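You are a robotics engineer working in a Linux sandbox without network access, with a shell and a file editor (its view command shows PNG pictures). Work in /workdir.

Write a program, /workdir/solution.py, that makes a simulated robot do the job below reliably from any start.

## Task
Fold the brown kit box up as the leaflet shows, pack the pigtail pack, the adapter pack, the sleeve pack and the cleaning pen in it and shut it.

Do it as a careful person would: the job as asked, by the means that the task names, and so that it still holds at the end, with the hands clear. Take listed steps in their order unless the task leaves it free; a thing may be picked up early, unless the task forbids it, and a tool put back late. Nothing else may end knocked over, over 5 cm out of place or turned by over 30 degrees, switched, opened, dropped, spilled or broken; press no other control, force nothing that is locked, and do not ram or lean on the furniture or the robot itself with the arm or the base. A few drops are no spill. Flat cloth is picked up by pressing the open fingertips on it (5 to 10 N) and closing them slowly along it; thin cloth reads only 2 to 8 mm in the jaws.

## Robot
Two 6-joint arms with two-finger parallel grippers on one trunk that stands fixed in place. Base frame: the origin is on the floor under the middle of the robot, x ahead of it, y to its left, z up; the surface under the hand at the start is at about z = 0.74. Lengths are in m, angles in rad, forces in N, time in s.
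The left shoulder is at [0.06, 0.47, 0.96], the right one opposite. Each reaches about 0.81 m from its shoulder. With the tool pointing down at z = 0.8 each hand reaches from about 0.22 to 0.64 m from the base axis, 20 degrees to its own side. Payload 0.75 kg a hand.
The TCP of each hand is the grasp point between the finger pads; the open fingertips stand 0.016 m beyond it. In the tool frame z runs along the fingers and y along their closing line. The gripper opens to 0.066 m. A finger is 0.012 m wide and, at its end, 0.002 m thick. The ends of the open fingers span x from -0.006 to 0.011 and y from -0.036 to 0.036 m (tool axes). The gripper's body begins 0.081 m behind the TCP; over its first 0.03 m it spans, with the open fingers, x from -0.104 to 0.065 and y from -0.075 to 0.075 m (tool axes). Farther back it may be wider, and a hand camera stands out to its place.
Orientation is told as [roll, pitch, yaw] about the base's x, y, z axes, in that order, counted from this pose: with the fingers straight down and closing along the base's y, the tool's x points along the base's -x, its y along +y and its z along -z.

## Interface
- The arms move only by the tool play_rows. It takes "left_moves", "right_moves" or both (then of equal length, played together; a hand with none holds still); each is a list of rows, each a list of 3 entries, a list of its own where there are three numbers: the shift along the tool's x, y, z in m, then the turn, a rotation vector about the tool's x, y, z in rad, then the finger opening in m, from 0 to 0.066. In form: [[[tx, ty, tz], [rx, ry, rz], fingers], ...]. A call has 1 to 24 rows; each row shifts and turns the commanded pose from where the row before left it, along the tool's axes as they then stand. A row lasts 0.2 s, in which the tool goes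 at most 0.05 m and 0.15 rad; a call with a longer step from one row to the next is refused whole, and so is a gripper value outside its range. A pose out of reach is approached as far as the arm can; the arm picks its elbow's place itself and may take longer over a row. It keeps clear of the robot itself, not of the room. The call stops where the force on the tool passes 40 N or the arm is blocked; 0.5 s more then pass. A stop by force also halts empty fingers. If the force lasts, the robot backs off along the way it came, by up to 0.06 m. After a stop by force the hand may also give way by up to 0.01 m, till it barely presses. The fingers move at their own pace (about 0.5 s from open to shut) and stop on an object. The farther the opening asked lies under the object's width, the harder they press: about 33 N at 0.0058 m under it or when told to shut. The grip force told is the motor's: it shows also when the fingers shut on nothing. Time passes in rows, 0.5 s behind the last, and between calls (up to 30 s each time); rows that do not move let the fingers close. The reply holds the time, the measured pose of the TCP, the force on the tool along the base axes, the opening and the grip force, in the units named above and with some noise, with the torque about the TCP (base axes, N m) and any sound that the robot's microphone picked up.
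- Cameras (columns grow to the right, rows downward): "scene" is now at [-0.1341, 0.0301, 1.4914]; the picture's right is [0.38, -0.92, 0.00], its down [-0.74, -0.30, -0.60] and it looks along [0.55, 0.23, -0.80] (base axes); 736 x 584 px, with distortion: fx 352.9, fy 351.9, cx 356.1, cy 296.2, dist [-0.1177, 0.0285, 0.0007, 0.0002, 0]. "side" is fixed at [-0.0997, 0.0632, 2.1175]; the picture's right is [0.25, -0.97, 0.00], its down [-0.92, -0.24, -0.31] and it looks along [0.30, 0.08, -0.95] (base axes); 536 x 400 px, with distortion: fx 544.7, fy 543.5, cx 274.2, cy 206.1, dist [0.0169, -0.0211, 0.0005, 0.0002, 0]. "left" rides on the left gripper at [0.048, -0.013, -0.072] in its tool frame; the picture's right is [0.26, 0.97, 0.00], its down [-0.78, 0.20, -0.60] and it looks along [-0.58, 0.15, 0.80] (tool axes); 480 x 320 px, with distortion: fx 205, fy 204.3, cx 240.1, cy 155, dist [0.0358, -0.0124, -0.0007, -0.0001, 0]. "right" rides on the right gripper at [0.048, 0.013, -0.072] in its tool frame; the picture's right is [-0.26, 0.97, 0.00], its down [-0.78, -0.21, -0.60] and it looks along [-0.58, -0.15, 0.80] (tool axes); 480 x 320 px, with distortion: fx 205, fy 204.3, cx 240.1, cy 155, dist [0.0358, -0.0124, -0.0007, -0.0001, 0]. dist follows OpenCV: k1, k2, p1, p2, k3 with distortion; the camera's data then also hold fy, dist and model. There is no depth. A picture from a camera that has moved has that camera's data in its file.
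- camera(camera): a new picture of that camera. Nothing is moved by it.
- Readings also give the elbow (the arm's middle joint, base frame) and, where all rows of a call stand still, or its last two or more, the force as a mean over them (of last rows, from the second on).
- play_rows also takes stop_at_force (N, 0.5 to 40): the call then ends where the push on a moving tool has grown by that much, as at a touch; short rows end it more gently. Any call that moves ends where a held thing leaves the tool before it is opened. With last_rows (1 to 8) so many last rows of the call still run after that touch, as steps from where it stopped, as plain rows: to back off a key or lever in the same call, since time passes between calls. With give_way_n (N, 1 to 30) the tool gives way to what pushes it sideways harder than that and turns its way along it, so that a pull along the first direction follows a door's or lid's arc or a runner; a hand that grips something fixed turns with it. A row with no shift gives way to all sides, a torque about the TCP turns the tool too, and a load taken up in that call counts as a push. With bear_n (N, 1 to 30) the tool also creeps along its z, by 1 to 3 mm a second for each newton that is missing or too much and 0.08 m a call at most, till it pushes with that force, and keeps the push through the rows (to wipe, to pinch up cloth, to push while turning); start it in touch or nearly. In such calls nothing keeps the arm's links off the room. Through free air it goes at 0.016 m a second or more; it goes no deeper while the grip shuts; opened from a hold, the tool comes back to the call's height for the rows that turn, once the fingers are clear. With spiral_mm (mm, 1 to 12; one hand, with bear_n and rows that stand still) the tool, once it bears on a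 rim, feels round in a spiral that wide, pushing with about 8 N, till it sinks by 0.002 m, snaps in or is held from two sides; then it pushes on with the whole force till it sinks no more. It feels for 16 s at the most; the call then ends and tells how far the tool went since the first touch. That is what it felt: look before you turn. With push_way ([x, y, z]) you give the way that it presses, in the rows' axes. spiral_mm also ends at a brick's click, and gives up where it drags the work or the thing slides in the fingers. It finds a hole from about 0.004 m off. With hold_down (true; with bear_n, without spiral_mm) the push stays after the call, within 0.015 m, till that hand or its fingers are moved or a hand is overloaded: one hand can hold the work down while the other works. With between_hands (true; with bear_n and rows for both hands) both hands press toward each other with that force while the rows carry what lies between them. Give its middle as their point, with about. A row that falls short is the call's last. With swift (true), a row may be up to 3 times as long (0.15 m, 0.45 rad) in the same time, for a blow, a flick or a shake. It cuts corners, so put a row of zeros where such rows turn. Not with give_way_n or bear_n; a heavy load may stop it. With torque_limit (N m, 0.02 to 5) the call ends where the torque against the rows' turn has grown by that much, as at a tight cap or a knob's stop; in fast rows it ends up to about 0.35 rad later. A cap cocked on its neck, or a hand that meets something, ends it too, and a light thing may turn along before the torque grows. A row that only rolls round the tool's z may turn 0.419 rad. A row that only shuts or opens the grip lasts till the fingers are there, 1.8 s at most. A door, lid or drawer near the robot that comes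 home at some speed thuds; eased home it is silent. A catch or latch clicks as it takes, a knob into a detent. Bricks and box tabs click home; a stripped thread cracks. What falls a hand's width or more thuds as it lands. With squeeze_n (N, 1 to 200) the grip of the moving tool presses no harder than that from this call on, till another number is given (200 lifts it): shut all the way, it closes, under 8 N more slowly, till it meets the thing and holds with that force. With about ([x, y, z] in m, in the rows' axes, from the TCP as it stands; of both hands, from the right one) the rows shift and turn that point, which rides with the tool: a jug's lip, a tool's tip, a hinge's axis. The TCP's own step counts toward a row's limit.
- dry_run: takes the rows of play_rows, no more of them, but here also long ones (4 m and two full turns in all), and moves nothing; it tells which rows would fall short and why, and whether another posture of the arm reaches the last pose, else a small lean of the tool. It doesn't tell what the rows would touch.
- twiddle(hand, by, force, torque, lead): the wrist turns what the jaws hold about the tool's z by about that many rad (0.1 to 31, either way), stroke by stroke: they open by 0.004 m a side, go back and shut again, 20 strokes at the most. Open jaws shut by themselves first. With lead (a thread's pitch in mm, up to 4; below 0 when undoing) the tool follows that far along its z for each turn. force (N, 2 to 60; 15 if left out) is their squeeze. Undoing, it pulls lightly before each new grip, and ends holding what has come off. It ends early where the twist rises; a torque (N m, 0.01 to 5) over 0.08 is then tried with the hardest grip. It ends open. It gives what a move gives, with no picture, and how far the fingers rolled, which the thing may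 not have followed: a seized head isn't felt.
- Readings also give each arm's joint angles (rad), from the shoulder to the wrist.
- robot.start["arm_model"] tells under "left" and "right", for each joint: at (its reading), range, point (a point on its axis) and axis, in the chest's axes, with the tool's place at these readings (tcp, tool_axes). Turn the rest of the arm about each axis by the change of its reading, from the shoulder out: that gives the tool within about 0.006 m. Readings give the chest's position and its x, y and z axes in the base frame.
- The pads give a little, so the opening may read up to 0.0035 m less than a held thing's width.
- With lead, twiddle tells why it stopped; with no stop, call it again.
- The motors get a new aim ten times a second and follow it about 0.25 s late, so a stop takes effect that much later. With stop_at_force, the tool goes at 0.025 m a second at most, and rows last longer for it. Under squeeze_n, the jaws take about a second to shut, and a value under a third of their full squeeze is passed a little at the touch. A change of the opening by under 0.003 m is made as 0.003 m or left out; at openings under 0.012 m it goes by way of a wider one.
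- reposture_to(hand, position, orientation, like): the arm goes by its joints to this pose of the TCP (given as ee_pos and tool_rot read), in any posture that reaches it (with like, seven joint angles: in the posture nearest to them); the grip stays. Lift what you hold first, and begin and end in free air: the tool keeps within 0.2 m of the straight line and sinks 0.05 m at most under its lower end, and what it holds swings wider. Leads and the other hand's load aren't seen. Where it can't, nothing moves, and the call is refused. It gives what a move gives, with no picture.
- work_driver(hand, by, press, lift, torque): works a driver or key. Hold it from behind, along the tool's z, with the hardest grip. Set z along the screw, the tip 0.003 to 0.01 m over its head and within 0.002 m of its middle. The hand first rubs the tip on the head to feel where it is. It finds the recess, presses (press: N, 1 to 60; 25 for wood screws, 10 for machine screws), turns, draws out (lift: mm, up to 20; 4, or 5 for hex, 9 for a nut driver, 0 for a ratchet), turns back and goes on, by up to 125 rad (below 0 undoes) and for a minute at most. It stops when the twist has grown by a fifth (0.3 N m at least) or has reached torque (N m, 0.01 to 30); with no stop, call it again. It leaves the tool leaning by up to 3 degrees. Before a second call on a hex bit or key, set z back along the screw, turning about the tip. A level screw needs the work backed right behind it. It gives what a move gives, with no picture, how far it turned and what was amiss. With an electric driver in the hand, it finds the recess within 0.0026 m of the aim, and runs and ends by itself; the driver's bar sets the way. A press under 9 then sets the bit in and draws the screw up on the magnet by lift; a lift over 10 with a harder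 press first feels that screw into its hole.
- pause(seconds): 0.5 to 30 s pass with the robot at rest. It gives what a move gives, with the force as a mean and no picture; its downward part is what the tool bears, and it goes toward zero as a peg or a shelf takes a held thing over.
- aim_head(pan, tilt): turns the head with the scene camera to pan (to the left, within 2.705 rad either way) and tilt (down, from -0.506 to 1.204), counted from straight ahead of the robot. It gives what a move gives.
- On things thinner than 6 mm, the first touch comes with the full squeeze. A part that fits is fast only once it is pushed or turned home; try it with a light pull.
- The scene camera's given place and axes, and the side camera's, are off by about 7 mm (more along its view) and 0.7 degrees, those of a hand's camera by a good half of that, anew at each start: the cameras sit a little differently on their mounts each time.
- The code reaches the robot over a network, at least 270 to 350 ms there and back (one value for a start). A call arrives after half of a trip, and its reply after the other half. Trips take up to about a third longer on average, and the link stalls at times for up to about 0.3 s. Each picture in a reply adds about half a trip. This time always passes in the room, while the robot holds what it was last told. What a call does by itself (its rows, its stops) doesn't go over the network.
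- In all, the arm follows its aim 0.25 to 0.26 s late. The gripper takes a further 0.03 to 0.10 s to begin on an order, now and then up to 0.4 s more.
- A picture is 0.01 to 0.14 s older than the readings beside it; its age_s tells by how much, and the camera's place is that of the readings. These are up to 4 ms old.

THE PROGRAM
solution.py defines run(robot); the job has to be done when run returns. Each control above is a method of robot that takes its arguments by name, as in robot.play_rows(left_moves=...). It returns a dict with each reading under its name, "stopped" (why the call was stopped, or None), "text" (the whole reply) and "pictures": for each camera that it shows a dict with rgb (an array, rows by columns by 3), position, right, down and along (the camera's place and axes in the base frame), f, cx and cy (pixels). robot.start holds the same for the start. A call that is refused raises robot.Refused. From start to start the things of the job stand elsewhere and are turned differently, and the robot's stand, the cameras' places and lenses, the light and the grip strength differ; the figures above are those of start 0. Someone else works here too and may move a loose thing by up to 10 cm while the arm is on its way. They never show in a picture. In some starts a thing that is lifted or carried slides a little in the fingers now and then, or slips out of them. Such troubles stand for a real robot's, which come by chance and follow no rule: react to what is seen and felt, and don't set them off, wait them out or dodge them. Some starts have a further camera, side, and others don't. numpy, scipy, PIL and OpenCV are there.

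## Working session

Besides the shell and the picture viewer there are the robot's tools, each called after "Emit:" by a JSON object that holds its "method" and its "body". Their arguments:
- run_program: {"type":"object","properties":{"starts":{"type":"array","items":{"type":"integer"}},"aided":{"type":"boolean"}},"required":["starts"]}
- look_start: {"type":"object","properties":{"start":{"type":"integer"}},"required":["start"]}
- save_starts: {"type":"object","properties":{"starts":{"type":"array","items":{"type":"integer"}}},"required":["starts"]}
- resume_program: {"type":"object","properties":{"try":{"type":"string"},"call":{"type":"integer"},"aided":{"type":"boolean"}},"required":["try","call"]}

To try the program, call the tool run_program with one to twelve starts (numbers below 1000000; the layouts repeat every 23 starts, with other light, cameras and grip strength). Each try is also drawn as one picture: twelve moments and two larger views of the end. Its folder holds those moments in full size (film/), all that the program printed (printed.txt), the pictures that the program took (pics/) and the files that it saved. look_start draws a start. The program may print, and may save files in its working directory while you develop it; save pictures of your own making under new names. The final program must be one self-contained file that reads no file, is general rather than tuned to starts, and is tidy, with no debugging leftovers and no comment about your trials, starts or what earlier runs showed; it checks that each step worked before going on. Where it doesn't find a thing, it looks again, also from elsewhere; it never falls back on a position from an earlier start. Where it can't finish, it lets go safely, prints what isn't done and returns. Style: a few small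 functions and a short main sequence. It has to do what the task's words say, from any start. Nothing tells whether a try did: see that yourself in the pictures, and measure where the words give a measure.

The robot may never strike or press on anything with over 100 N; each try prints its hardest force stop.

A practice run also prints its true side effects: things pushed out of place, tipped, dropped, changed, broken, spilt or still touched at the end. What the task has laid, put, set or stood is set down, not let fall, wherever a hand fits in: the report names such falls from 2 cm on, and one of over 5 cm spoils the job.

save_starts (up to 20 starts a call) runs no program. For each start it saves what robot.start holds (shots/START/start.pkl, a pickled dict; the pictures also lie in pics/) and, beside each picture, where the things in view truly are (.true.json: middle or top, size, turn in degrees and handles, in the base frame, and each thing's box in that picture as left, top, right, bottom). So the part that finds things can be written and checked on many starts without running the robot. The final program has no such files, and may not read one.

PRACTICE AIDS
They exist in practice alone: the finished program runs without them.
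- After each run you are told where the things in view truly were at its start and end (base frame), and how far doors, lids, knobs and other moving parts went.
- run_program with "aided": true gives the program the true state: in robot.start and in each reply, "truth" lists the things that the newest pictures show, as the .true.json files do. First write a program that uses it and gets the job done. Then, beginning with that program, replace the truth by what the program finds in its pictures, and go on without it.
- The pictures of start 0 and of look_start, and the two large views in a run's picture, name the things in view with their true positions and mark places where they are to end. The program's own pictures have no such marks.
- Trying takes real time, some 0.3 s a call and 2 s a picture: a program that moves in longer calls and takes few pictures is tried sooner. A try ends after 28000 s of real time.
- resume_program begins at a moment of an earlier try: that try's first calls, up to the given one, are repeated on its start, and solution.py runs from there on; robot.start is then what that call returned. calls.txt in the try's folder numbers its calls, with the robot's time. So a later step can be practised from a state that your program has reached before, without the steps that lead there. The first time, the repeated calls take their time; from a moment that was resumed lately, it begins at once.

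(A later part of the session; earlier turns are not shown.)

Emit:
{"method": "run_program", "body": {"starts": [165,188,153,154,155,156,157,158,159,160,161,173], "aided": true}}

```text
start 165: the program ran to its end; ended at 488 s after 260 calls; force stops 5, the hardest at 40 N; side effects: none; picture: runs/121_start165/film.png
truly, at the start (base frame, m): brown kit box middle [0.272, 0.097, 0.741], turned 32.0 degrees; pigtail pack middle [0.601, 0.156, 0.75], turned 158.0 degrees; brown kit box inside top [0.271, 0.099, 0.743], turned 32.0 degrees; adapter pack middle [0.544, -0.006, 0.751], turned 178.0 degrees; sleeve pack middle [0.568, -0.161, 0.749], turned 116.0 degrees; cleaning pen middle [0.45, -0.175, 0.749], turned -73.0 degrees; brown kit box right side middle [0.372, 0.16, 0.741], turned to 0.0 degrees (shut 90.0, open 0.0); brown kit box right front ear middle [0.434, 0.06, 0.741], turned to -0.0 degrees (shut 90.0, open 0.0); brown kit box front wall middle [0.335, -0.003, 0.741], turned to -0.0 degrees (shut 90.0, open 0.0); brown kit box inner wall middle [0.366, -0.053, 0.741], turned to -0.0 degrees (shut 90.0, open 0.0); brown kit box wall top middle [0.35, -0.028, 0.741], turned to -0.0 degrees (shut 90.0, open 0.0); brown kit box right back ear middle [0.309, 0.259, 0.741], turned to 0.0 degrees (shut 90.0, open 0.0); brown kit box left front ear middle [0.234, -0.065, 0.741], turned to -0.0 degrees (shut 90.0, open 0.0); brown kit box back wall middle [0.209, 0.197, 0.741], turned to -0.0 degrees (shut 90.0, open 0.0); brown kit box left side middle [0.172, 0.034, 0.741], turned to 0.0 degrees (shut 90.0, open 0.0); leaflet middle [0.424, 0.419, 0.873], turned -36.0 degrees
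truly, at the end (base frame, m): brown kit box middle [0.355, 0.042, 0.742], turned 30.0 degrees; pigtail pack middle [0.602, 0.157, 0.75], turned 157.0 degrees; brown kit box inside top [0.355, 0.043, 0.743], turned 30.0 degrees; adapter pack middle [0.556, 0.101, 0.751], turned 135.0 degrees; sleeve pack middle [0.568, -0.161, 0.749], turned 116.0 degrees; cleaning pen middle [0.534, -0.266, 0.749], turned -136.0 degrees; leaflet middle [0.426, 0.422, 0.873], turned -37.0 degrees; brown kit box lid flap middle [0.185, 0.336, 0.742], turned to 0.0 degrees (shut 90.0, open 0.0); brown kit box right lid wing middle [0.331, 0.299, 0.742], turned to 0.0 degrees (shut 90.0, open 0.0); brown kit box lid middle [0.24, 0.242, 0.741], turned to 0.0 degrees (shut 90.0, open 0.0); brown kit box right back ear middle [0.384, 0.194, 0.766], turned to -0.0 degrees (shut 90.0, open 0.0); brown kit box left lid wing middle [0.144, 0.191, 0.742], turned to 0.0 degrees (shut 90.0, open 0.0); brown kit box back wall middle [0.296, 0.144, 0.741], turned to -0.0 degrees (shut 90.0, open 0.0); brown kit box left front ear middle [0.312, -0.119, 0.742], turned to 0.6 degrees (shut 90.0, open 0.0); brown kit box left back ear middle [0.194, 0.084, 0.742], turned to 0.2 degrees (shut 90.0, open 0.0); brown kit box right side middle [0.443, 0.092, 0.766], turned to 69.1 degrees (shut 90.0, open 0.0)
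truly, parts that move: brown kit box right side turns from 90 (shut) to 0 (open) degrees: 0 at the start, 0 to 129.9 on the way, 69.1 at the end; brown kit box right front ear turns from 90 (shut) to 0 (open) degrees: -0 at the start, -0 to 0.1 on the way, 0 at the end; brown kit box front wall turns from 90 (shut) to 0 (open) degrees: -0 at the start, -0 to 0.2 on the way, 0.1 at the end; brown kit box inner wall turns from 90 (shut) to 0 (open) degrees: -0 at the start, -0 to 0.1 on the way, 0 at the end; brown kit box wall top turns from 90 (shut) to 0 (open) degrees: -0 at the start, -0.1 to -0 on the way, -0 at the end; brown kit box right back ear turns from 90 (shut) to 0 (open) degrees: 0 at the start, 0 to 0 on the way, -0 at the end; brown kit box left front ear turns from 90 (shut) to 0 (open) degrees: -0 at the start, -0 to 0.6 on the way, 0.6 at the end; brown kit box back wall turns from 90 (shut) to 0 (open) degrees: -0 at the start, -0 to 0.1 on the way, -0 at the end
Could not raise the near side: the right hand was stopped: None.
Could not raise the near side: the right hand was stopped: None.
Could not raise the near side: the right hand was stopped: None.
Could not raise the near side: the right hand was stopped: stopped in row 6 (right hand): the force on the tool passed its limit at 40 N (the readings are from after the stop); the commanded pose is now the measured one.
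NOT DONE near_side

start 188: the program ran to its end; ended at 513 s after 267 calls; force stops 3, the hardest at 40 N; side effects: none; picture: runs/121_start188/film.png
truly, at the start (base frame, m): brown kit box middle [0.272, 0.097, 0.741], turned 32.0 degrees; pigtail pack middle [0.601, 0.156, 0.75], turned 158.0 degrees; brown kit box inside top [0.271, 0.099, 0.743], turned 32.0 degrees; adapter pack middle [0.544, -0.007, 0.751], turned 178.0 degrees; sleeve pack middle [0.568, -0.162, 0.749], turned 116.0 degrees; cleaning pen middle [0.45, -0.175, 0.749], turned -73.0 degrees; brown kit box right side middle [0.372, 0.16, 0.741], turned to 0.0 degrees (shut 90.0, open 0.0); brown kit box right back ear middle [0.309, 0.259, 0.741], turned to 0.0 degrees (shut 90.0, open 0.0); brown kit box inner wall middle [0.366, -0.053, 0.741], turned to -0.0 degrees (shut 90.0, open 0.0); brown kit box back wall middle [0.209, 0.197, 0.741], turned to -0.0 degrees (shut 90.0, open 0.0); brown kit box right front ear middle [0.434, 0.06, 0.741], turned to -0.0 degrees (shut 90.0, open 0.0); brown kit box front wall middle [0.335, -0.003, 0.741], turned to -0.0 degrees (shut 90.0, open 0.0); brown kit box wall top middle [0.35, -0.028, 0.741], turned to -0.0 degrees (shut 90.0, open 0.0); brown kit box left front ear middle [0.234, -0.065, 0.741], turned to -0.0 degrees (shut 90.0, open 0.0); brown kit box left side middle [0.172, 0.034, 0.741], turned to 0.0 degrees (shut 90.0, open 0.0); leaflet middle [0.424, 0.419, 0.873], turned -36.0 degrees
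truly, at the end (base frame, m): brown kit box middle [0.355, 0.036, 0.742], turned 29.0 degrees; pigtail pack middle [0.603, 0.158, 0.75], turned 157.0 degrees; brown kit box inside top [0.354, 0.037, 0.743], turned 29.0 degrees; adapter pack middle [0.557, 0.102, 0.751], turned 136.0 degrees; sleeve pack middle [0.568, -0.162, 0.749], turned 116.0 degrees; cleaning pen middle [0.536, -0.263, 0.749], turned -136.0 degrees; leaflet middle [0.425, 0.421, 0.873], turned -36.0 degrees; brown kit box lid flap middle [0.192, 0.334, 0.742], turned to 0.0 degrees (shut 90.0, open 0.0); brown kit box right lid wing middle [0.337, 0.293, 0.742], turned to 0.0 degrees (shut 90.0, open 0.0); brown kit box lid middle [0.244, 0.239, 0.741], turned to 0.0 degrees (shut 90.0, open 0.0); brown kit box right back ear middle [0.387, 0.187, 0.766], turned to 0.0 degrees (shut 90.0, open 0.0); brown kit box left lid wing middle [0.148, 0.19, 0.742], turned to 0.0 degrees (shut 90.0, open 0.0); brown kit box back wall middle [0.298, 0.14, 0.741], turned to -0.0 degrees (shut 90.0, open 0.0); brown kit box left front ear middle [0.307, -0.124, 0.742], turned to 0.0 degrees (shut 90.0, open 0.0); brown kit box left back ear middle [0.195, 0.082, 0.742], turned to 0.1 degrees (shut 90.0, open 0.0); brown kit box inner wall middle [0.44, -0.12, 0.742], turned to 0.1 degrees (shut 90.0, open 0.0)
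truly, parts that move: brown kit box right side turns from 90 (shut) to 0 (open) degrees: 0 at the start, 0 to 129 on the way, 69.3 at the end; brown kit box right back ear turns from 90 (shut) to 0 (open) degrees: 0 at the start, 0 to 0 on the way, 0 at the end; brown kit box inner wall turns from 90 (shut) to 0 (open) degrees: -0 at the start, -0 to 0.1 on the way, 0.1 at the end; brown kit box back wall turns from 90 (shut) to 0 (open) degrees: -0 at the start, -0 to 0.2 on the way, -0 at the end; brown kit box right front ear turns from 90 (shut) to 0 (open) degrees: -0 at the start, -0 to -0 on the way, 0 at the end; brown kit box front wall turns from 90 (shut) to 0 (open) degrees: -0 at the start, -0 to 0.2 on the way, 0 at the end; brown kit box wall top turns from 90 (shut) to 0 (open) degrees: -0 at the start, -0.1 to -0 on the way, -0.1 at the end; brown kit box left front ear turns from 90 (shut) to 0 (open) degrees: -0 at the start, -0 to -0 on the way, 0 at the end
Could not raise the near side: the right hand was stopped: None.
Could not raise the near side: the right hand was stopped: None.
Could not raise the near side: the right hand was stopped: None.
Could not raise the near side: the right hand was stopped: None.
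NOT DONE near_side

start 153: the program ran to its end; ended at 1330 s after 750 calls; force stops 5, the hardest at 46 N; side effects: none; picture: runs/121_start153/film.png
truly, at the start (base frame, m): brown kit box middle [0.378, 0.188, 0.741], turned 29.0 degrees; pigtail pack middle [0.578, -0.051, 0.75], turned -79.0 degrees; brown kit box inside top [0.377, 0.19, 0.743], turned 29.0 degrees; adapter pack middle [0.428, -0.15, 0.751], turned -95.0 degrees; sleeve pack middle [0.339, -0.141, 0.749], turned -64.0 degrees; cleaning pen middle [0.248, -0.008, 0.749], turned 79.0 degrees; brown kit box back wall middle [0.321, 0.292, 0.741], turned to -0.0 degrees (shut 90.0, open 0.0); brown kit box left side middle [0.274, 0.131, 0.741], turned to 0.0 degrees (shut 90.0, open 0.0); brown kit box right side middle [0.481, 0.245, 0.741], turned to 0.0 degrees (shut 90.0, open 0.0); brown kit box front wall middle [0.435, 0.085, 0.741], turned to -0.0 degrees (shut 90.0, open 0.0); brown kit box left back ear middle [0.218, 0.234, 0.741], turned to 0.0 degrees (shut 90.0, open 0.0); brown kit box wall top middle [0.449, 0.058, 0.741], turned to -0.0 degrees (shut 90.0, open 0.0); brown kit box right back ear middle [0.425, 0.348, 0.741], turned to 0.0 degrees (shut 90.0, open 0.0); brown kit box left front ear middle [0.331, 0.028, 0.741], turned to -0.0 degrees (shut 90.0, open 0.0); brown kit box right front ear middle [0.538, 0.142, 0.741], turned to -0.0 degrees (shut 90.0, open 0.0); brown kit box inner wall middle [0.463, 0.033, 0.741], turned to -0.0 degrees (shut 90.0, open 0.0)
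truly, at the end (base frame, m): brown kit box middle [0.37, -0.101, 0.741], turned 0.0 degrees; pigtail pack middle [0.331, -0.126, 0.753], turned -91.0 degrees; adapter pack middle [0.335, -0.059, 0.754], turned -91.0 degrees; sleeve pack middle [0.411, -0.133, 0.752], turned -91.0 degrees; cleaning pen middle [0.379, -0.073, 0.752], turned 89.0 degrees; brown kit box wall top middle [0.37, -0.19, 0.794], turned to 93.1 degrees (shut 90.0, open 0.0); brown kit box left front ear middle [0.307, -0.189, 0.768], turned to 89.6 degrees (shut 90.0, open 0.0); brown kit box front wall middle [0.37, -0.193, 0.768], turned to 89.5 degrees (shut 90.0, open 0.0); brown kit box lid flap middle [0.37, -0.181, 0.773], turned to 87.5 degrees (shut 90.0, open 0.0); brown kit box inner wall middle [0.37, -0.186, 0.768], turned to 86.1 degrees (shut 90.0, open 0.0); brown kit box right front ear middle [0.432, -0.19, 0.768], turned to 89.6 degrees (shut 90.0, open 0.0); brown kit box left lid wing middle [0.285, -0.097, 0.774], turned to 96.2 degrees (shut 90.0, open 0.0); brown kit box left side middle [0.278, -0.101, 0.768], turned to 89.6 degrees (shut 90.0, open 0.0); brown kit box lid middle [0.37, -0.094, 0.795], turned to 92.2 degrees (shut 90.0, open 0.0)
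truly, parts that move: brown kit box back wall turns from 90 (shut) to 0 (open) degrees: -0 at the start, -0.6 to 90.5 on the way, 87.6 at the end; brown kit box left side turns from 90 (shut) to 0 (open) degrees: 0 at the start, 0 to 131.9 on the way, 89.6 at the end; brown kit box right side turns from 90 (shut) to 0 (open) degrees: 0 at the start, 0 to 125.6 on the way, 89.6 at the end; brown kit box front wall turns from 90 (shut) to 0 (open) degrees: -0 at the start, -0.7 to 92.9 on the way, 89.5 at the end; brown kit box left back ear turns from 90 (shut) to 0 (open) degrees: 0 at the start, 0 to 168.4 on the way, 89.5 at the end; brown kit box wall top turns from 90 (shut) to 0 (open) degrees: -0 at the start, -0.1 to 114.3 on the way, 93.1 at the end; brown kit box right back ear turns from 90 (shut) to 0 (open) degrees: 0 at the start, 0 to 170.5 on the way, 92.8 at the end; brown kit box left front ear turns from 90 (shut) to 0 (open) degrees: -0 at the start, -0 to 115.1 on the way, 89.6 at the end
done

start 154: the program ran to its end; ended at 954 s after 547 calls; force stops 1, the hardest at 40 N; side effects: none; picture: runs/121_start154/film.png
truly, at the start (base frame, m): brown kit box middle [0.315, 0.001, 0.741], turned 33.0 degrees; pigtail pack middle [0.495, -0.264, 0.75], turned -128.0 degrees; brown kit box inside top [0.314, 0.002, 0.743], turned 33.0 degrees; adapter pack middle [0.395, -0.274, 0.751], turned 164.0 degrees; sleeve pack middle [0.306, -0.285, 0.749], turned 156.0 degrees; cleaning pen middle [0.225, -0.226, 0.749], turned -98.0 degrees; brown kit box right side middle [0.414, 0.064, 0.741], turned to 0.0 degrees (shut 90.0, open 0.0); brown kit box front wall middle [0.379, -0.099, 0.741], turned to -0.0 degrees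 (shut 90.0, open 0.0); brown kit box right front ear middle [0.478, -0.035, 0.741], turned to -0.0 degrees (shut 90.0, open 0.0); brown kit box wall top middle [0.395, -0.124, 0.741], turned to -0.0 degrees (shut 90.0, open 0.0); brown kit box back wall middle [0.251, 0.1, 0.741], turned to -0.0 degrees (shut 90.0, open 0.0); brown kit box left side middle [0.215, -0.063, 0.741], turned to 0.0 degrees (shut 90.0, open 0.0); brown kit box right back ear middle [0.351, 0.163, 0.741], turned to 0.0 degrees (shut 90.0, open 0.0); brown kit box inner wall middle [0.411, -0.149, 0.741], turned to -0.0 degrees (shut 90.0, open 0.0); brown kit box left front ear middle [0.279, -0.162, 0.741], turned to -0.0 degrees (shut 90.0, open 0.0); brown kit box left back ear middle [0.152, 0.036, 0.741], turned to 0.0 degrees (shut 90.0, open 0.0)
truly, at the end (base frame, m): brown kit box middle [0.347, 0.063, 0.741], turned 3.0 degrees; pigtail pack middle [0.314, 0.033, 0.753], turned -86.0 degrees; brown kit box inside top [0.347, 0.065, 0.743], turned 3.0 degrees; adapter pack middle [0.31, 0.11, 0.754], turned 98.0 degrees; sleeve pack middle [0.395, 0.032, 0.752], turned 93.0 degrees; cleaning pen middle [0.139, -0.277, 0.749], turned -96.0 degrees; brown kit box lid flap middle [0.327, 0.402, 0.742], turned to 0.0 degrees (shut 90.0, open 0.0); brown kit box left lid wing middle [0.225, 0.291, 0.742], turned to 0.1 degrees (shut 90.0, open 0.0); brown kit box lid middle [0.333, 0.294, 0.741], turned to -0.0 degrees (shut 90.0, open 0.0); brown kit box left back ear middle [0.28, 0.147, 0.768], turned to 91.5 degrees (shut 90.0, open 0.0); brown kit box right lid wing middle [0.44, 0.304, 0.742], turned to 0.1 degrees (shut 90.0, open 0.0); brown kit box back wall middle [0.34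, 0.181, 0.741], turned to 0.0 degrees (shut 90.0, open 0.0); brown kit box right back ear middle [0.404, 0.154, 0.768], turned to 92.9 degrees (shut 90.0, open 0.0); brown kit box left side middle [0.256, 0.058, 0.768], turned to 89.5 degrees (shut 90.0, open 0.0); brown kit box wall top middle [0.353, -0.025, 0.794], turned to 92.9 degrees (shut 90.0, open 0.0)
truly, parts that move: brown kit box right side turns from 90 (shut) to 0 (open) degrees: 0 at the start, 0 to 125 on the way, 89.5 at the end; brown kit box front wall turns from 90 (shut) to 0 (open) degrees: -0 at the start, -0.1 to 93.4 on the way, 89.5 at the end; brown kit box right front ear turns from 90 (shut) to 0 (open) degrees: -0 at the start, -0 to 118.4 on the way, 89.6 at the end; brown kit box wall top turns from 90 (shut) to 0 (open) degrees: -0 at the start, -0.1 to 112.4 on the way, 92.9 at the end; brown kit box back wall turns from 90 (shut) to 0 (open) degrees: -0 at the start, -0.3 to 0.2 on the way, 0 at the end; brown kit box left side turns from 90 (shut) to 0 (open) degrees: 0 at the start, 0 to 124.5 on the way, 89.5 at the end; brown kit box right back ear turns from 90 (shut) to 0 (open) degrees: 0 at the start, 0 to 172 on the way, 92.9 at the end; brown kit box inner wall turns from 90 (shut) to 0 (open) degrees: -0 at the start, -0.7 to 106 on the way, 86.4 at the end
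Could not pack the items: not found: cleaning pen.
Could not pack the items: not found: cleaning pen.
Could not pack the items: not found: cleaning pen.
Could not pack the items: not found: cleaning pen.
NOT DONE pack

start 155: the program ran to its end; ended at 1354 s after 741 calls; force stops 4, the hardest at 40 N; side effects: none; picture: runs/121_start155/film.png
truly, at the start (base frame, m): brown kit box middle [0.394, 0.193, 0.741], turned 7.0 degrees; pigtail pack middle [0.543, -0.183, 0.75], turned -88.0 degrees; brown kit box inside top [0.393, 0.195, 0.743], turned 7.0 degrees; adapter pack middle [0.51, -0.056, 0.751], turned -81.0 degrees; sleeve pack middle [0.407, -0.178, 0.749], turned -158.0 degrees; cleaning pen middle [0.24, -0.053, 0.749], turned -89.0 degrees; brown kit box left front ear middle [0.29, 0.063, 0.741], turned to -0.0 degrees (shut 90.0, open 0.0); brown kit box front wall middle [0.407, 0.076, 0.741], turned to -0.0 degrees (shut 90.0, open 0.0); brown kit box wall top middle [0.411, 0.046, 0.741], turned to -0.0 degrees (shut 90.0, open 0.0); brown kit box left side middle [0.276, 0.18, 0.741], turned to 0.0 degrees (shut 90.0, open 0.0); brown kit box inner wall middle [0.414, 0.017, 0.741], turned to -0.0 degrees (shut 90.0, open 0.0); brown kit box right front ear middle [0.524, 0.09, 0.741], turned to -0.0 degrees (shut 90.0, open 0.0); brown kit box right side middle [0.511, 0.207, 0.741], turned to 0.0 degrees (shut 90.0, open 0.0); brown kit box left back ear middle [0.263, 0.297, 0.741], turned to 0.0 degrees (shut 90.0, open 0.0); brown kit box back wall middle [0.38, 0.311, 0.741], turned to -0.0 degrees (shut 90.0, open 0.0); brown kit box right back ear middle [0.497, 0.324, 0.741], turned to 0.0 degrees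 (shut 90.0, open 0.0)
truly, at the end (base frame, m): brown kit box middle [0.37, -0.101, 0.741], turned -2.0 degrees; pigtail pack middle [0.333, -0.125, 0.753], turned -93.0 degrees; brown kit box inside top [0.37, -0.099, 0.743], turned -2.0 degrees; adapter pack middle [0.337, -0.056, 0.754], turned -91.0 degrees; sleeve pack middle [0.414, -0.139, 0.752], turned -93.0 degrees; cleaning pen middle [0.382, -0.094, 0.752], turned -94.0 degrees; brown kit box wall top middle [0.366, -0.189, 0.794], turned to 93.3 degrees (shut 90.0, open 0.0); brown kit box left front ear middle [0.304, -0.187, 0.768], turned to 89.6 degrees (shut 90.0, open 0.0); brown kit box front wall middle [0.366, -0.193, 0.768], turned to 89.5 degrees (shut 90.0, open 0.0); brown kit box inner wall middle [0.367, -0.185, 0.768], turned to 86.0 degrees (shut 90.0, open 0.0); brown kit box lid flap middle [0.367, -0.181, 0.769], turned to 86.5 degrees (shut 90.0, open 0.0); brown kit box right front ear middle [0.429, -0.191, 0.768], turned to 89.6 degrees (shut 90.0, open 0.0); brown kit box left lid wing middle [0.285, -0.094, 0.772], turned to 96.6 degrees (shut 90.0, open 0.0); brown kit box left side middle [0.278, -0.097, 0.768], turned to 89.6 degrees (shut 90.0, open 0.0); brown kit box lid middle [0.37, -0.094, 0.793], turned to 93.3 degrees (shut 90.0, open 0.0)
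truly, parts that move: brown kit box left front ear turns from 90 (shut) to 0 (open) degrees: -0 at the start, -0.3 to 118 on the way, 89.6 at the end; brown kit box front wall turns from 90 (shut) to 0 (open) degrees: -0 at the start, -0.2 to 93.1 on the way, 89.5 at the end; brown kit box wall top turns from 90 (shut) to 0 (open) degrees: -0 at the start, -0.1 to 118.7 on the way, 93.3 at the end; brown kit box left side turns from 90 (shut) to 0 (open) degrees: 0 at the start, 0 to 131.1 on the way, 89.6 at the end; brown kit box inner wall turns from 90 (shut) to 0 (open) degrees: -0 at the start, -2.6 to 109.1 on the way, 86 at the end; brown kit box right front ear turns from 90 (shut) to 0 (open) degrees: -0 at the start, -0 to 118.8 on the way, 89.6 at the end; brown kit box right side turns from 90 (shut) to 0 (open) degrees: 0 at the start, 0 to 126.3 on the way, 89.6 at the end; brown kit box left back ear turns from 90 (shut) to 0 (open) degrees: 0 at the start, 0 to 166.5 on the way, 89.5 at the end
done

start 156: the program ran to its end; ended at 1257 s after 720 calls; force stops 1, the hardest at 40 N; side effects: none; picture: runs/121_start156/film.png
truly, at the start (base frame, m): brown kit box middle [0.326, 0.26, 0.741], turned -12.0 degrees; pigtail pack middle [0.436, -0.112, 0.75], turned 100.0 degrees; brown kit box inside top [0.326, 0.261, 0.743], turned -12.0 degrees; adapter pack middle [0.461, 0.004, 0.751], turned -71.0 degrees; sleeve pack middle [0.232, -0.024, 0.749], turned 168.0 degrees; cleaning pen middle [0.266, -0.146, 0.749], turned 127.0 degrees; brown kit box front wall middle [0.302, 0.144, 0.741], turned to -0.0 degrees (shut 90.0, open 0.0); brown kit box wall top middle [0.296, 0.115, 0.741], turned to -0.0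 degrees (shut 90.0, open 0.0); brown kit box inner wall middle [0.29, 0.086, 0.741], turned to -0.0 degrees (shut 90.0, open 0.0); brown kit box right front ear middle [0.418, 0.121, 0.741], turned to -0.0 degrees (shut 90.0, open 0.0); brown kit box left front ear middle [0.187, 0.168, 0.741], turned to -0.0 degrees (shut 90.0, open 0.0); brown kit box right side middle [0.442, 0.236, 0.741], turned to 0.0 degrees (shut 90.0, open 0.0); brown kit box left side middle [0.21, 0.283, 0.741], turned to 0.0 degrees (shut 90.0, open 0.0); brown kit box back wall middle [0.349, 0.376, 0.741], turned to -0.0 degrees (shut 90.0, open 0.0); brown kit box right back ear middle [0.465, 0.351, 0.741], turned to 0.0 degrees (shut 90.0, open 0.0); brown kit box left back ear middle [0.234, 0.399, 0.741], turned to 0.0 degrees (shut 90.0, open 0.0)
truly, at the end (base frame, m): brown kit box middle [0.371, -0.1, 0.741], turned 1.0 degrees; pigtail pack middle [0.334, -0.124, 0.753], turned 90.0 degrees; adapter pack middle [0.34, -0.055, 0.754], turned -90.0 degrees; sleeve pack middle [0.416, -0.135, 0.752], turned 91.0 degrees; cleaning pen middle [0.382, -0.065, 0.752], turned 90.0 degrees; brown kit box wall top middle [0.372, -0.188, 0.795], turned to 85.4 degrees (shut 90.0, open 0.0); brown kit box left front ear middle [0.31, -0.189, 0.768], turned to 89.6 degrees (shut 90.0, open 0.0); brown kit box front wall middle [0.372, -0.192, 0.768], turned to 89.5 degrees (shut 90.0, open 0.0); brown kit box inner wall middle [0.372, -0.185, 0.769], turned to 93.8 degrees (shut 90.0, open 0.0); brown kit box lid flap middle [0.372, -0.18, 0.771], turned to 86.9 degrees (shut 90.0, open 0.0); brown kit box right front ear middle [0.434, -0.188, 0.768], turned to 89.6 degrees (shut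 90.0, open 0.0); brown kit box left lid wing middle [0.286, -0.097, 0.773], turned to 96.4 degrees (shut 90.0, open 0.0); brown kit box left side middle [0.279, -0.101, 0.768], turned to 89.4 degrees (shut 90.0, open 0.0); brown kit box lid middle [0.371, -0.093, 0.794], turned to 92.9 degrees (shut 90.0, open 0.0); brown kit box right lid wing middle [0.456, -0.095, 0.773], turned to 95.9 degrees (shut 90.0, open 0.0)
truly, parts that move: brown kit box front wall turns from 90 (shut) to 0 (open) degrees: -0 at the start, -0.1 to 90.5 on the way, 89.5 at the end; brown kit box wall top turns from 90 (shut) to 0 (open) degrees: -0 at the start, -0.2 to 110.1 on the way, 85.4 at the end; brown kit box inner wall turns from 90 (shut) to 0 (open) degrees: -0 at the start, -0.2 to 109.2 on the way, 93.8 at the end; brown kit box right front ear turns from 90 (shut) to 0 (open) degrees: -0 at the start, -0 to 116 on the way, 89.6 at the end; brown kit box left front ear turns from 90 (shut) to 0 (open) degrees: -0 at the start, -0.3 to 116.9 on the way, 89.6 at the end; brown kit box right side turns from 90 (shut) to 0 (open) degrees: 0 at the start, 0 to 127.3 on the way, 89.4 at the end; brown kit box left side turns from 90 (shut) to 0 (open) degrees: 0 at the start, 0 to 130 on the way, 89.4 at the end; brown kit box back wall turns from 90 (shut) to 0 (open) degrees: -0 at the start, -0.9 to 90.5 on the way, 87.7 at the end
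Could not raise the near side: the right hand does not reach [0.432 0.116 0.759].
done

start 157: the program ran to its end; ended at 1281 s after 740 calls; force stops 4, the hardest at 47 N; side effects: none; picture: runs/121_start157/film.png
truly, at the start (base frame, m): brown kit box middle [0.372, 0.156, 0.741], turned 9.0 degrees; pigtail pack middle [0.601, -0.181, 0.75], turned -88.0 degrees; brown kit box inside top [0.372, 0.158, 0.743], turned 9.0 degrees; adapter pack middle [0.521, -0.093, 0.751], turned -91.0 degrees; sleeve pack middle [0.381, -0.241, 0.749], turned 167.0 degrees; cleaning pen middle [0.428, -0.13, 0.749], turned 6.0 degrees; brown kit box left side middle [0.255, 0.137, 0.741], turned to 0.0 degrees (shut 90.0, open 0.0); brown kit box inner wall middle [0.4, -0.019, 0.741], turned to -0.0 degrees (shut 90.0, open 0.0); brown kit box front wall middle [0.391, 0.039, 0.741], turned to -0.0 degrees (shut 90.0, open 0.0); brown kit box left front ear middle [0.274, 0.021, 0.741], turned to -0.0 degrees (shut 90.0, open 0.0); brown kit box wall top middle [0.396, 0.01, 0.741], turned to -0.0 degrees (shut 90.0, open 0.0); brown kit box back wall middle [0.353, 0.273, 0.741], turned to -0.0 degrees (shut 90.0, open 0.0); brown kit box left back ear middle [0.236, 0.253, 0.741], turned to 0.0 degrees (shut 90.0, open 0.0); brown kit box right side middle [0.488, 0.175, 0.741], turned to 0.0 degrees (shut 90.0, open 0.0); brown kit box right front ear middle [0.507, 0.059, 0.741], turned to -0.0 degrees (shut 90.0, open 0.0); brown kit box right back ear middle [0.469, 0.291, 0.741], turned to 0.0 degrees (shut 90.0, open 0.0)
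truly, at the end (base frame, m): brown kit box middle [0.373, -0.098, 0.741], turned 0.0 degrees; pigtail pack middle [0.336, -0.128, 0.753], turned -89.0 degrees; brown kit box inside top [0.373, -0.096, 0.743], turned 0.0 degrees; adapter pack middle [0.338, -0.048, 0.754], turned -91.0 degrees; sleeve pack middle [0.418, -0.126, 0.752], turned 90.0 degrees; cleaning pen middle [0.382, -0.055, 0.752], turned 91.0 degrees; brown kit box wall top middle [0.374, -0.186, 0.795], turned to 89.9 degrees (shut 90.0, open 0.0); brown kit box left front ear middle [0.311, -0.187, 0.768], turned to 89.6 degrees (shut 90.0, open 0.0); brown kit box front wall middle [0.374, -0.19, 0.768], turned to 89.5 degrees (shut 90.0, open 0.0); brown kit box lid flap middle [0.374, -0.178, 0.773], turned to 87.4 degrees (shut 90.0, open 0.0); brown kit box inner wall middle [0.374, -0.183, 0.768], turned to 89.3 degrees (shut 90.0, open 0.0); brown kit box left lid wing middle [0.288, -0.095, 0.774], turned to 95.9 degrees (shut 90.0, open 0.0); brown kit box left side middle [0.281, -0.099, 0.768], turned to 89.3 degrees (shut 90.0, open 0.0); brown kit box lid middle [0.373, -0.091, 0.795], turned to 92.3 degrees (shut 90.0, open 0.0)
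truly, parts that move: brown kit box left side turns from 90 (shut) to 0 (open) degrees: 0 at the start, 0 to 131.1 on the way, 89.3 at the end; brown kit box inner wall turns from 90 (shut) to 0 (open) degrees: -0 at the start, -0.3 to 109.9 on the way, 89.3 at the end; brown kit box front wall turns from 90 (shut) to 0 (open) degrees: -0 at the start, -0.4 to 92.1 on the way, 89.5 at the end; brown kit box left front ear turns from 90 (shut) to 0 (open) degrees: -0 at the start, -0 to 112.8 on the way, 89.6 at the end; brown kit box wall top turns from 90 (shut) to 0 (open) degrees: -0 at the start, -1.5 to 91.8 on the way, 89.9 at the end; brown kit box back wall turns from 90 (shut) to 0 (open) degrees: -0 at the start, -1.1 to 90.5 on the way, 87.6 at the end; brown kit box left back ear turns from 90 (shut) to 0 (open) degrees: 0 at the start, 0 to 169.2 on the way, 89.5 at the end; brown kit box right side turns from 90 (shut) to 0 (open) degrees: 0 at the start, 0 to 125.8 on the way, 89.3 at the end
done

start 158: the program ran to its end; ended at 1485 s after 840 calls; force stops 1, the hardest at 40 N; side effects: none; picture: runs/121_start158/film.png
truly, at the start (base frame, m): brown kit box middle [0.302, 0.184, 0.741], turned 17.0 degrees; pigtail pack middle [0.436, -0.204, 0.75], turned 178.0 degrees; brown kit box inside top [0.301, 0.186, 0.743], turned 17.0 degrees; adapter pack middle [0.484, -0.047, 0.751], turned 163.0 degrees; sleeve pack middle [0.235, -0.113, 0.749], turned -51.0 degrees; cleaning pen middle [0.321, -0.085, 0.749], turned -51.0 degrees; brown kit box inner wall middle [0.354, 0.015, 0.741], turned to -0.0 degrees (shut 90.0, open 0.0); brown kit box wall top middle [0.345, 0.043, 0.741], turned to -0.0 degrees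 (shut 90.0, open 0.0); brown kit box front wall middle [0.336, 0.071, 0.741], turned to -0.0 degrees (shut 90.0, open 0.0); brown kit box left front ear middle [0.223, 0.037, 0.741], turned to -0.0 degrees (shut 90.0, open 0.0); brown kit box right side middle [0.415, 0.219, 0.741], turned to 0.0 degrees (shut 90.0, open 0.0); brown kit box right front ear middle [0.449, 0.106, 0.741], turned to -0.0 degrees (shut 90.0, open 0.0); brown kit box left side middle [0.189, 0.15, 0.741], turned to 0.0 degrees (shut 90.0, open 0.0); brown kit box back wall middle [0.267, 0.297, 0.741], turned to -0.0 degrees (shut 90.0, open 0.0); brown kit box right back ear middle [0.38, 0.331, 0.741], turned to 0.0 degrees (shut 90.0, open 0.0); brown kit box left back ear middle [0.154, 0.262, 0.741], turned to 0.0 degrees (shut 90.0, open 0.0)
truly, at the end (base frame, m): brown kit box middle [0.421, -0.116, 0.741], turned 4.0 degrees; pigtail pack middle [0.385, -0.136, 0.753], turned -89.0 degrees; brown kit box inside top [0.421, -0.114, 0.743], turned 4.0 degrees; adapter pack middle [0.39, -0.068, 0.754], turned -90.0 degrees; sleeve pack middle [0.463, -0.138, 0.752], turned -87.0 degrees; cleaning pen middle [0.425, -0.095, 0.752], turned -87.0 degrees; brown kit box left front ear middle [0.365, -0.209, 0.768], turned to 89.6 degrees (shut 90.0, open 0.0); brown kit box wall top middle [0.427, -0.204, 0.794], turned to 91.1 degrees (shut 90.0, open 0.0); brown kit box lid flap middle [0.398, 0.212, 0.761], turned to 60.0 degrees (shut 90.0, open 0.0); brown kit box front wall middle [0.428, -0.208, 0.768], turned to 89.5 degrees (shut 90.0, open 0.0); brown kit box inner wall middle [0.427, -0.201, 0.768], turned to 88.2 degrees (shut 90.0, open 0.0); brown kit box left side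 middle [0.329, -0.123, 0.768], turned to 89.3 degrees (shut 90.0, open 0.0); brown kit box left lid wing middle [0.297, 0.11, 0.742], turned to 0.1 degrees (shut 90.0, open 0.0); brown kit box right front ear middle [0.49, -0.2, 0.768], turned to 89.6 degrees (shut 90.0, open 0.0); brown kit box lid middle [0.405, 0.115, 0.741], turned to -0.0 degrees (shut 90.0, open 0.0); leaflet middle [0.625, 0.26, 0.873], turned -99.0 degrees
truly, parts that move: brown kit box inner wall turns from 90 (shut) to 0 (open) degrees: -0 at the start, -1.1 to 106.3 on the way, 88.2 at the end; brown kit box wall top turns from 90 (shut) to 0 (open) degrees: -0 at the start, -0.2 to 113.2 on the way, 91.1 at the end; brown kit box front wall turns from 90 (shut) to 0 (open) degrees: -0 at the start, -0.1 to 90.6 on the way, 89.5 at the end; brown kit box left front ear turns from 90 (shut) to 0 (open) degrees: -0 at the start, -0 to 113.1 on the way, 89.6 at the end; brown kit box right side turns from 90 (shut) to 0 (open) degrees: 0 at the start, 0 to 125.1 on the way, 89.3 at the end; brown kit box right front ear turns from 90 (shut) to 0 (open) degrees: -0 at the start, -0 to 120.8 on the way, 89.6 at the end; brown kit box left side turns from 90 (shut) to 0 (open) degrees: 0 at the start, 0 to 132.4 on the way, 89.3 at the end; brown kit box back wall turns from 90 (shut) to 0 (open) degrees: -0 at the start, -0.4 to 0.1 on the way, 0 at the end
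Could not fold the far wing: the left hand was stopped: None.
Could not fold the near wing: the left hand was stopped: None.
Could not fold the near wing: the left hand was stopped: None.
Could not fold the near wing: the left hand was stopped: None.
Could not fold the near wing: the right hand does not reach [0.464 0.071 0.76 ].
NOT DONE near_wing

start 159: the program ran to its end; ended at 1300 s after 753 calls; force stops 2, the hardest at 40 N; side effects: none; picture: runs/121_start159/film.png
truly, at the start (base frame, m): brown kit box middle [0.351, 0.105, 0.741], turned 30.0 degrees; pigtail pack middle [0.627, -0.14, 0.75], turned -125.0 degrees; brown kit box inside top [0.35, 0.106, 0.743], turned 30.0 degrees; adapter pack middle [0.491, -0.154, 0.751], turned -27.0 degrees; sleeve pack middle [0.238, -0.246, 0.749], turned 4.0 degrees; cleaning pen middle [0.375, -0.203, 0.749], turned 151.0 degrees; brown kit box back wall middle [0.292, 0.207, 0.741], turned to -0.0 degrees (shut 90.0, open 0.0); brown kit box left side middle [0.249, 0.045, 0.741], turned to 0.0 degrees (shut 90.0, open 0.0); brown kit box right side middle [0.453, 0.164, 0.741], turned to 0.0 degrees (shut 90.0, open 0.0); brown kit box front wall middle [0.41, 0.002, 0.741], turned to -0.0 degrees (shut 90.0, open 0.0); brown kit box inner wall middle [0.44, -0.049, 0.741], turned to -0.0 degrees (shut 90.0, open 0.0); brown kit box left back ear middle [0.19, 0.147, 0.741], turned to 0.0 degrees (shut 90.0, open 0.0); brown kit box left front ear middle [0.308, -0.056, 0.741], turned to -0.0 degrees (shut 90.0, open 0.0); brown kit box wall top middle [0.425, -0.024, 0.741], turned to -0.0 degrees (shut 90.0, open 0.0); brown kit box right back ear middle [0.394, 0.265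, 0.741], turned to 0.0 degrees (shut 90.0, open 0.0); brown kit box right front ear middle [0.512, 0.062, 0.741], turned to -0.0 degrees (shut 90.0, open 0.0)
truly, at the end (base frame, m): brown kit box middle [0.378, -0.105, 0.741], turned -2.0 degrees; pigtail pack middle [0.335, -0.128, 0.753], turned -94.0 degrees; brown kit box inside top [0.378, -0.104, 0.743], turned -2.0 degrees; adapter pack middle [0.342, -0.057, 0.754], turned -92.0 degrees; sleeve pack middle [0.417, -0.137, 0.752], turned -93.0 degrees; cleaning pen middle [0.385, -0.069, 0.752], turned 88.0 degrees; brown kit box wall top middle [0.375, -0.194, 0.795], turned to 79.1 degrees (shut 90.0, open 0.0); brown kit box left front ear middle [0.312, -0.192, 0.768], turned to 89.6 degrees (shut 90.0, open 0.0); brown kit box front wall middle [0.375, -0.197, 0.768], turned to 89.6 degrees (shut 90.0, open 0.0); brown kit box lid flap middle [0.375, -0.185, 0.774], turned to 87.9 degrees (shut 90.0, open 0.0); brown kit box inner wall middle [0.375, -0.19, 0.77], turned to 100.0 degrees (shut 90.0, open 0.0); brown kit box right front ear middle [0.437, -0.195, 0.768], turned to 89.6 degrees (shut 90.0, open 0.0); brown kit box left lid wing middle [0.293, -0.099, 0.775], turned to 95.9 degrees (shut 90.0, open 0.0); brown kit box lid middle [0.378, -0.098, 0.795], turned to 91.8 degrees (shut 90.0, open 0.0); brown kit box left side middle [0.286, -0.102, 0.768], turned to 89.2 degrees (shut 90.0, open 0.0)
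truly, parts that move: brown kit box back wall turns from 90 (shut) to 0 (open) degrees: -0 at the start, -0.9 to 90.5 on the way, 87.6 at the end; brown kit box left side turns from 90 (shut) to 0 (open) degrees: 0 at the start, 0 to 132.4 on the way, 89.2 at the end; brown kit box right side turns from 90 (shut) to 0 (open) degrees: 0 at the start, 0 to 126 on the way, 89.2 at the end; brown kit box front wall turns from 90 (shut) to 0 (open) degrees: -0 at the start, -0.1 to 90.5 on the way, 89.6 at the end; brown kit box inner wall turns from 90 (shut) to 0 (open) degrees: -0 at the start, -0.2 to 119.8 on the way, 100 at the end; brown kit box left back ear turns from 90 (shut) to 0 (open) degrees: 0 at the start, 0 to 165.8 on the way, 89.8 at the end; brown kit box left front ear turns from 90 (shut) to 0 (open) degrees: -0 at the start, -0.1 to 117.6 on the way, 89.6 at the end; brown kit box wall top turns from 90 (shut) to 0 (open) degrees: -0 at the start, -0.2 to 79.8 on the way, 79.1 at the end
Could not lock the front wall: the front wall does not stay up.
done

start 160: the program ran to its end; ended at 1225 s after 716 calls; force stops 4, the hardest at 40 N; side effects: none; picture: runs/121_start160/film.png
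truly, at the start (base frame, m): brown kit box middle [0.314, 0.131, 0.741], turned -14.0 degrees; pigtail pack middle [0.517, 0.057, 0.75], turned -16.0 degrees; brown kit box inside top [0.315, 0.132, 0.743], turned -14.0 degrees; adapter pack middle [0.507, -0.03, 0.751], turned 19.0 degrees; sleeve pack middle [0.311, -0.098, 0.749], turned 164.0 degrees; cleaning pen middle [0.383, -0.191, 0.749], turned -33.0 degrees; brown kit box inner wall middle [0.272, -0.042, 0.741], turned to -0.0 degrees (shut 90.0, open 0.0); brown kit box back wall middle [0.342, 0.246, 0.741], turned to -0.0 degrees (shut 90.0, open 0.0); brown kit box wall top middle [0.279, -0.013, 0.741], turned to -0.0 degrees (shut 90.0, open 0.0); brown kit box left side middle [0.199, 0.159, 0.741], turned to 0.0 degrees (shut 90.0, open 0.0); brown kit box front wall middle [0.286, 0.016, 0.741], turned to -0.0 degrees (shut 90.0, open 0.0); brown kit box right side middle [0.429, 0.103, 0.741], turned to 0.0 degrees (shut 90.0, open 0.0); brown kit box left back ear middle [0.228, 0.273, 0.741], turned to 0.0 degrees (shut 90.0, open 0.0); brown kit box right back ear middle [0.457, 0.217, 0.741], turned to 0.0 degrees (shut 90.0, open 0.0); brown kit box right front ear middle [0.401, -0.012, 0.741], turned to -0.0 degrees (shut 90.0, open 0.0); brown kit box left front ear middle [0.171, 0.045, 0.741], turned to -0.0 degrees (shut 90.0, open 0.0)
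truly, at the end (base frame, m): brown kit box middle [0.376, -0.094, 0.741], turned 0.0 degrees; brown kit box inside top [0.376, -0.093, 0.743], turned 0.0 degrees; adapter pack middle [0.343, -0.046, 0.754], turned 87.0 degrees; sleeve pack middle [0.421, -0.127, 0.752], turned 90.0 degrees; cleaning pen middle [0.385, -0.098, 0.752], turned -91.0 degrees; brown kit box wall top middle [0.375, -0.183, 0.794], turned to 94.1 degrees (shut 90.0, open 0.0); brown kit box left front ear middle [0.313, -0.182, 0.768], turned to 89.6 degrees (shut 90.0, open 0.0); brown kit box front wall middle [0.375, -0.186, 0.768], turned to 89.5 degrees (shut 90.0, open 0.0); brown kit box lid flap middle [0.375, -0.175, 0.773], turned to 87.4 degrees (shut 90.0, open 0.0); brown kit box inner wall middle [0.375, -0.179, 0.768], turned to 85.1 degrees (shut 90.0, open 0.0); brown kit box right front ear middle [0.438, -0.183, 0.768], turned to 89.6 degrees (shut 90.0, open 0.0); brown kit box left lid wing middle [0.291, -0.09, 0.774], turned to 95.4 degrees (shut 90.0, open 0.0); brown kit box left side middle [0.284, -0.094, 0.768], turned to 89.7 degrees (shut 90.0, open 0.0); brown kit box lid middle [0.376, -0.087, 0.795], turned to 92.3 degrees (shut 90.0, open 0.0)
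truly, parts that move: brown kit box inner wall turns from 90 (shut) to 0 (open) degrees: -0 at the start, -0.2 to 109.7 on the way, 85.1 at the end; brown kit box back wall turns from 90 (shut) to 0 (open) degrees: -0 at the start, -0.5 to 90.5 on the way, 87.6 at the end; brown kit box wall top turns from 90 (shut) to 0 (open) degrees: -0 at the start, -0.2 to 113 on the way, 94.1 at the end; brown kit box left side turns from 90 (shut) to 0 (open) degrees: 0 at the start, 0 to 134.9 on the way, 89.7 at the end; brown kit box front wall turns from 90 (shut) to 0 (open) degrees: -0 at the start, -0.2 to 93.8 on the way, 89.5 at the end; brown kit box right side turns from 90 (shut) to 0 (open) degrees: 0 at the start, 0 to 125.2 on the way, 89.7 at the end; brown kit box left back ear turns from 90 (shut) to 0 (open) degrees: 0 at the start, -1.4 to 167.7 on the way, 89.5 at the end; brown kit box right back ear turns from 90 (shut) to 0 (open) degrees: 0 at the start, 0 to 172 on the way, 89.5 at the end
done

start 161: the program ran to its end; ended at 1270 s after 742 calls; force stops 4, the hardest at 50 N; side effects: none; picture: runs/121_start161/film.png
truly, at the start (base frame, m): brown kit box middle [0.378, 0.22, 0.741], turned -21.0 degrees; pigtail pack middle [0.481, -0.012, 0.75], turned -12.0 degrees; brown kit box inside top [0.379, 0.221, 0.743], turned -21.0 degrees; adapter pack middle [0.443, -0.102, 0.751], turned 118.0 degrees; sleeve pack middle [0.244, -0.035, 0.749], turned -13.0 degrees; cleaning pen middle [0.29, -0.108, 0.749], turned 3.0 degrees; brown kit box inner wall middle [0.315, 0.054, 0.741], turned to -0.0 degrees (shut 90.0, open 0.0); brown kit box back wall middle [0.42, 0.33, 0.741], turned to -0.0 degrees (shut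 90.0, open 0.0); brown kit box wall top middle [0.325, 0.081, 0.741], turned to -0.0 degrees (shut 90.0, open 0.0); brown kit box left side middle [0.267, 0.262, 0.741], turned to 0.0 degrees (shut 90.0, open 0.0); brown kit box right side middle [0.488, 0.178, 0.741], turned to 0.0 degrees (shut 90.0, open 0.0); brown kit box left back ear middle [0.31, 0.372, 0.741], turned to 0.0 degrees (shut 90.0, open 0.0); brown kit box right back ear middle [0.53, 0.287, 0.741], turned to 0.0 degrees (shut 90.0, open 0.0); brown kit box front wall middle [0.336, 0.109, 0.741], turned to -0.0 degrees (shut 90.0, open 0.0); brown kit box right front ear middle [0.446, 0.068, 0.741], turned to -0.0 degrees (shut 90.0, open 0.0); brown kit box lid middle [0.46, 0.436, 0.741], turned to 0.0 degrees (shut 90.0, open 0.0)
truly, at the end (base frame, m): brown kit box middle [0.376, -0.094, 0.741], turned 1.0 degrees; pigtail pack middle [0.343, -0.117, 0.753], turned -91.0 degrees; adapter pack middle [0.342, -0.044, 0.754], turned 90.0 degrees; sleeve pack middle [0.42, -0.121, 0.752], turned -90.0 degrees; cleaning pen middle [0.387, -0.045, 0.752], turned 89.0 degrees; brown kit box wall top middle [0.377, -0.182, 0.795], turned to 90.3 degrees (shut 90.0, open 0.0); brown kit box left front ear middle [0.315, -0.183, 0.768], turned to 89.6 degrees (shut 90.0, open 0.0); brown kit box front wall middle [0.377, -0.185, 0.768], turned to 89.5 degrees (shut 90.0, open 0.0); brown kit box lid flap middle [0.377, -0.174, 0.772], turned to 87.3 degrees (shut 90.0, open 0.0); brown kit box inner wall middle [0.377, -0.178, 0.768], turned to 88.9 degrees (shut 90.0, open 0.0); brown kit box right front ear middle [0.44, -0.181, 0.768], turned to 89.6 degrees (shut 90.0, open 0.0); brown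 kit box left lid wing middle [0.291, -0.091, 0.774], turned to 96.0 degrees (shut 90.0, open 0.0); brown kit box left side middle [0.284, -0.095, 0.768], turned to 89.3 degrees (shut 90.0, open 0.0); brown kit box lid middle [0.376, -0.087, 0.794], turned to 92.5 degrees (shut 90.0, open 0.0)
truly, parts that move: brown kit box inner wall turns from 90 (shut) to 0 (open) degrees: -0 at the start, -0 to 109.8 on the way, 88.9 at the end; brown kit box back wall turns from 90 (shut) to 0 (open) degrees: -0 at the start, -1.9 to 90.5 on the way, 87.6 at the end; brown kit box wall top turns from 90 (shut) to 0 (open) degrees: -0 at the start, -0.1 to 112.5 on the way, 90.3 at the end; brown kit box left side turns from 90 (shut) to 0 (open) degrees: 0 at the start, 0 to 129.9 on the way, 89.3 at the end; brown kit box right side turns from 90 (shut) to 0 (open) degrees: 0 at the start, 0 to 123.9 on the way, 89.3 at the end; brown kit box left back ear turns from 90 (shut) to 0 (open) degrees: 0 at the start, 0 to 168.5 on the way, 89.5 at the end; brown kit box right back ear turns from 90 (shut) to 0 (open) degrees: 0 at the start, 0 to 171.7 on the way, 89.5 at the end; brown kit box front wall turns from 90 (shut) to 0 (open) degrees: -0 at the start, -0.2 to 90.5 on the way, 89.5 at the end
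Could not lock the front wall: the right hand was stopped: stopped in row 9 (right hand): the force on the tool passed its limit at 40 N (the readings are from after the stop); the commanded pose is now the measured one.
done

start 173: the program ran to its end; ended at 1228 s after 699 calls; force stops 3, the hardest at 45 N; side effects: none; picture: runs/121_start173/film.png
truly, at the start (base frame, m): brown kit box middle [0.375, 0.16, 0.741], turned 11.0 degrees; pigtail pack middle [0.317, -0.119, 0.75], turned 172.0 degrees; brown kit box inside top [0.375, 0.162, 0.743], turned 11.0 degrees; adapter pack middle [0.568, -0.152, 0.751], turned 118.0 degrees; sleeve pack middle [0.394, -0.238, 0.749], turned 94.0 degrees; cleaning pen middle [0.237, -0.176, 0.749], turned -106.0 degrees; brown kit box left side middle [0.259, 0.137, 0.741], turned to 0.0 degrees (shut 90.0, open 0.0); brown kit box front wall middle [0.398, 0.044, 0.741], turned to -0.0 degrees (shut 90.0, open 0.0); brown kit box left front ear middle [0.282, 0.021, 0.741], turned to -0.0 degrees (shut 90.0, open 0.0); brown kit box wall top middle [0.404, 0.015, 0.741], turned to -0.0 degrees (shut 90.0, open 0.0); brown kit box inner wall middle [0.41, -0.014, 0.741], turned to -0.0 degrees (shut 90.0, open 0.0); brown kit box back wall middle [0.352, 0.276, 0.741], turned to -0.0 degrees (shut 90.0, open 0.0); brown kit box right side middle [0.491, 0.183, 0.741], turned to 0.0 degrees (shut 90.0, open 0.0); brown kit box left back ear middle [0.236, 0.252, 0.741], turned to 0.0 degrees (shut 90.0, open 0.0); brown kit box right front ear middle [0.514, 0.068, 0.741], turned to -0.0 degrees (shut 90.0, open 0.0); brown kit box right back ear middle [0.468, 0.298, 0.741], turned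 to 0.0 degrees (shut 90.0, open 0.0)
truly, at the end (base frame, m): brown kit box middle [0.375, -0.101, 0.741], turned 1.0 degrees; pigtail pack middle [0.339, -0.127, 0.753], turned 91.0 degrees; brown kit box inside top [0.375, -0.099, 0.743], turned 1.0 degrees; adapter pack middle [0.34, -0.049, 0.754], turned 90.0 degrees; sleeve pack middle [0.418, -0.135, 0.752], turned 90.0 degrees; cleaning pen middle [0.385, -0.06, 0.752], turned 90.0 degrees; brown kit box wall top middle [0.376, -0.19, 0.795], turned to 90.5 degrees (shut 90.0, open 0.0); brown kit box left front ear middle [0.314, -0.19, 0.768], turned to 89.6 degrees (shut 90.0, open 0.0); brown kit box front wall middle [0.376, -0.193, 0.768], turned to 89.5 degrees (shut 90.0, open 0.0); brown kit box lid flap middle [0.376, -0.181, 0.771], turned to 87.1 degrees (shut 90.0, open 0.0); brown kit box inner wall middle [0.376, -0.186, 0.768], turned to 88.7 degrees (shut 90.0, open 0.0); brown kit box right front ear middle [0.439, -0.189, 0.768], turned to 89.6 degrees (shut 90.0, open 0.0); brown kit box left lid wing middle [0.29, -0.098, 0.773], turned to 96.1 degrees (shut 90.0, open 0.0); brown kit box left side middle [0.283, -0.102, 0.768], turned to 89.3 degrees (shut 90.0, open 0.0); brown kit box lid middle [0.375, -0.094, 0.794], turned to 92.7 degrees (shut 90.0, open 0.0)
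truly, parts that move: brown kit box left side turns from 90 (shut) to 0 (open) degrees: 0 at the start, 0 to 127.7 on the way, 89.3 at the end; brown kit box front wall turns from 90 (shut) to 0 (open) degrees: -0 at the start, -0.1 to 90.5 on the way, 89.5 at the end; brown kit box left front ear turns from 90 (shut) to 0 (open) degrees: -0 at the start, -0 to 113.1 on the way, 89.6 at the end; brown kit box wall top turns from 90 (shut) to 0 (open) degrees: -0 at the start, -0.2 to 113.3 on the way, 90.5 at the end; brown kit box inner wall turns from 90 (shut) to 0 (open) degrees: -0 at the start, -0.3 to 106 on the way, 88.7 at the end; brown kit box back wall turns from 90 (shut) to 0 (open) degrees: -0 at the start, -0.3 to 90.5 on the way, 87.7 at the end; brown kit box right side turns from 90 (shut) to 0 (open) degrees: 0 at the start, 0 to 126.2 on the way, 89.3 at the end; brown kit box left back ear turns from 90 (shut) to 0 (open) degrees: 0 at the start, 0 to 169.3 on the way, 89.5 at the end
Could not pack the items: the left hand does not reach [ 0.244 -0.164  0.761].
done
```

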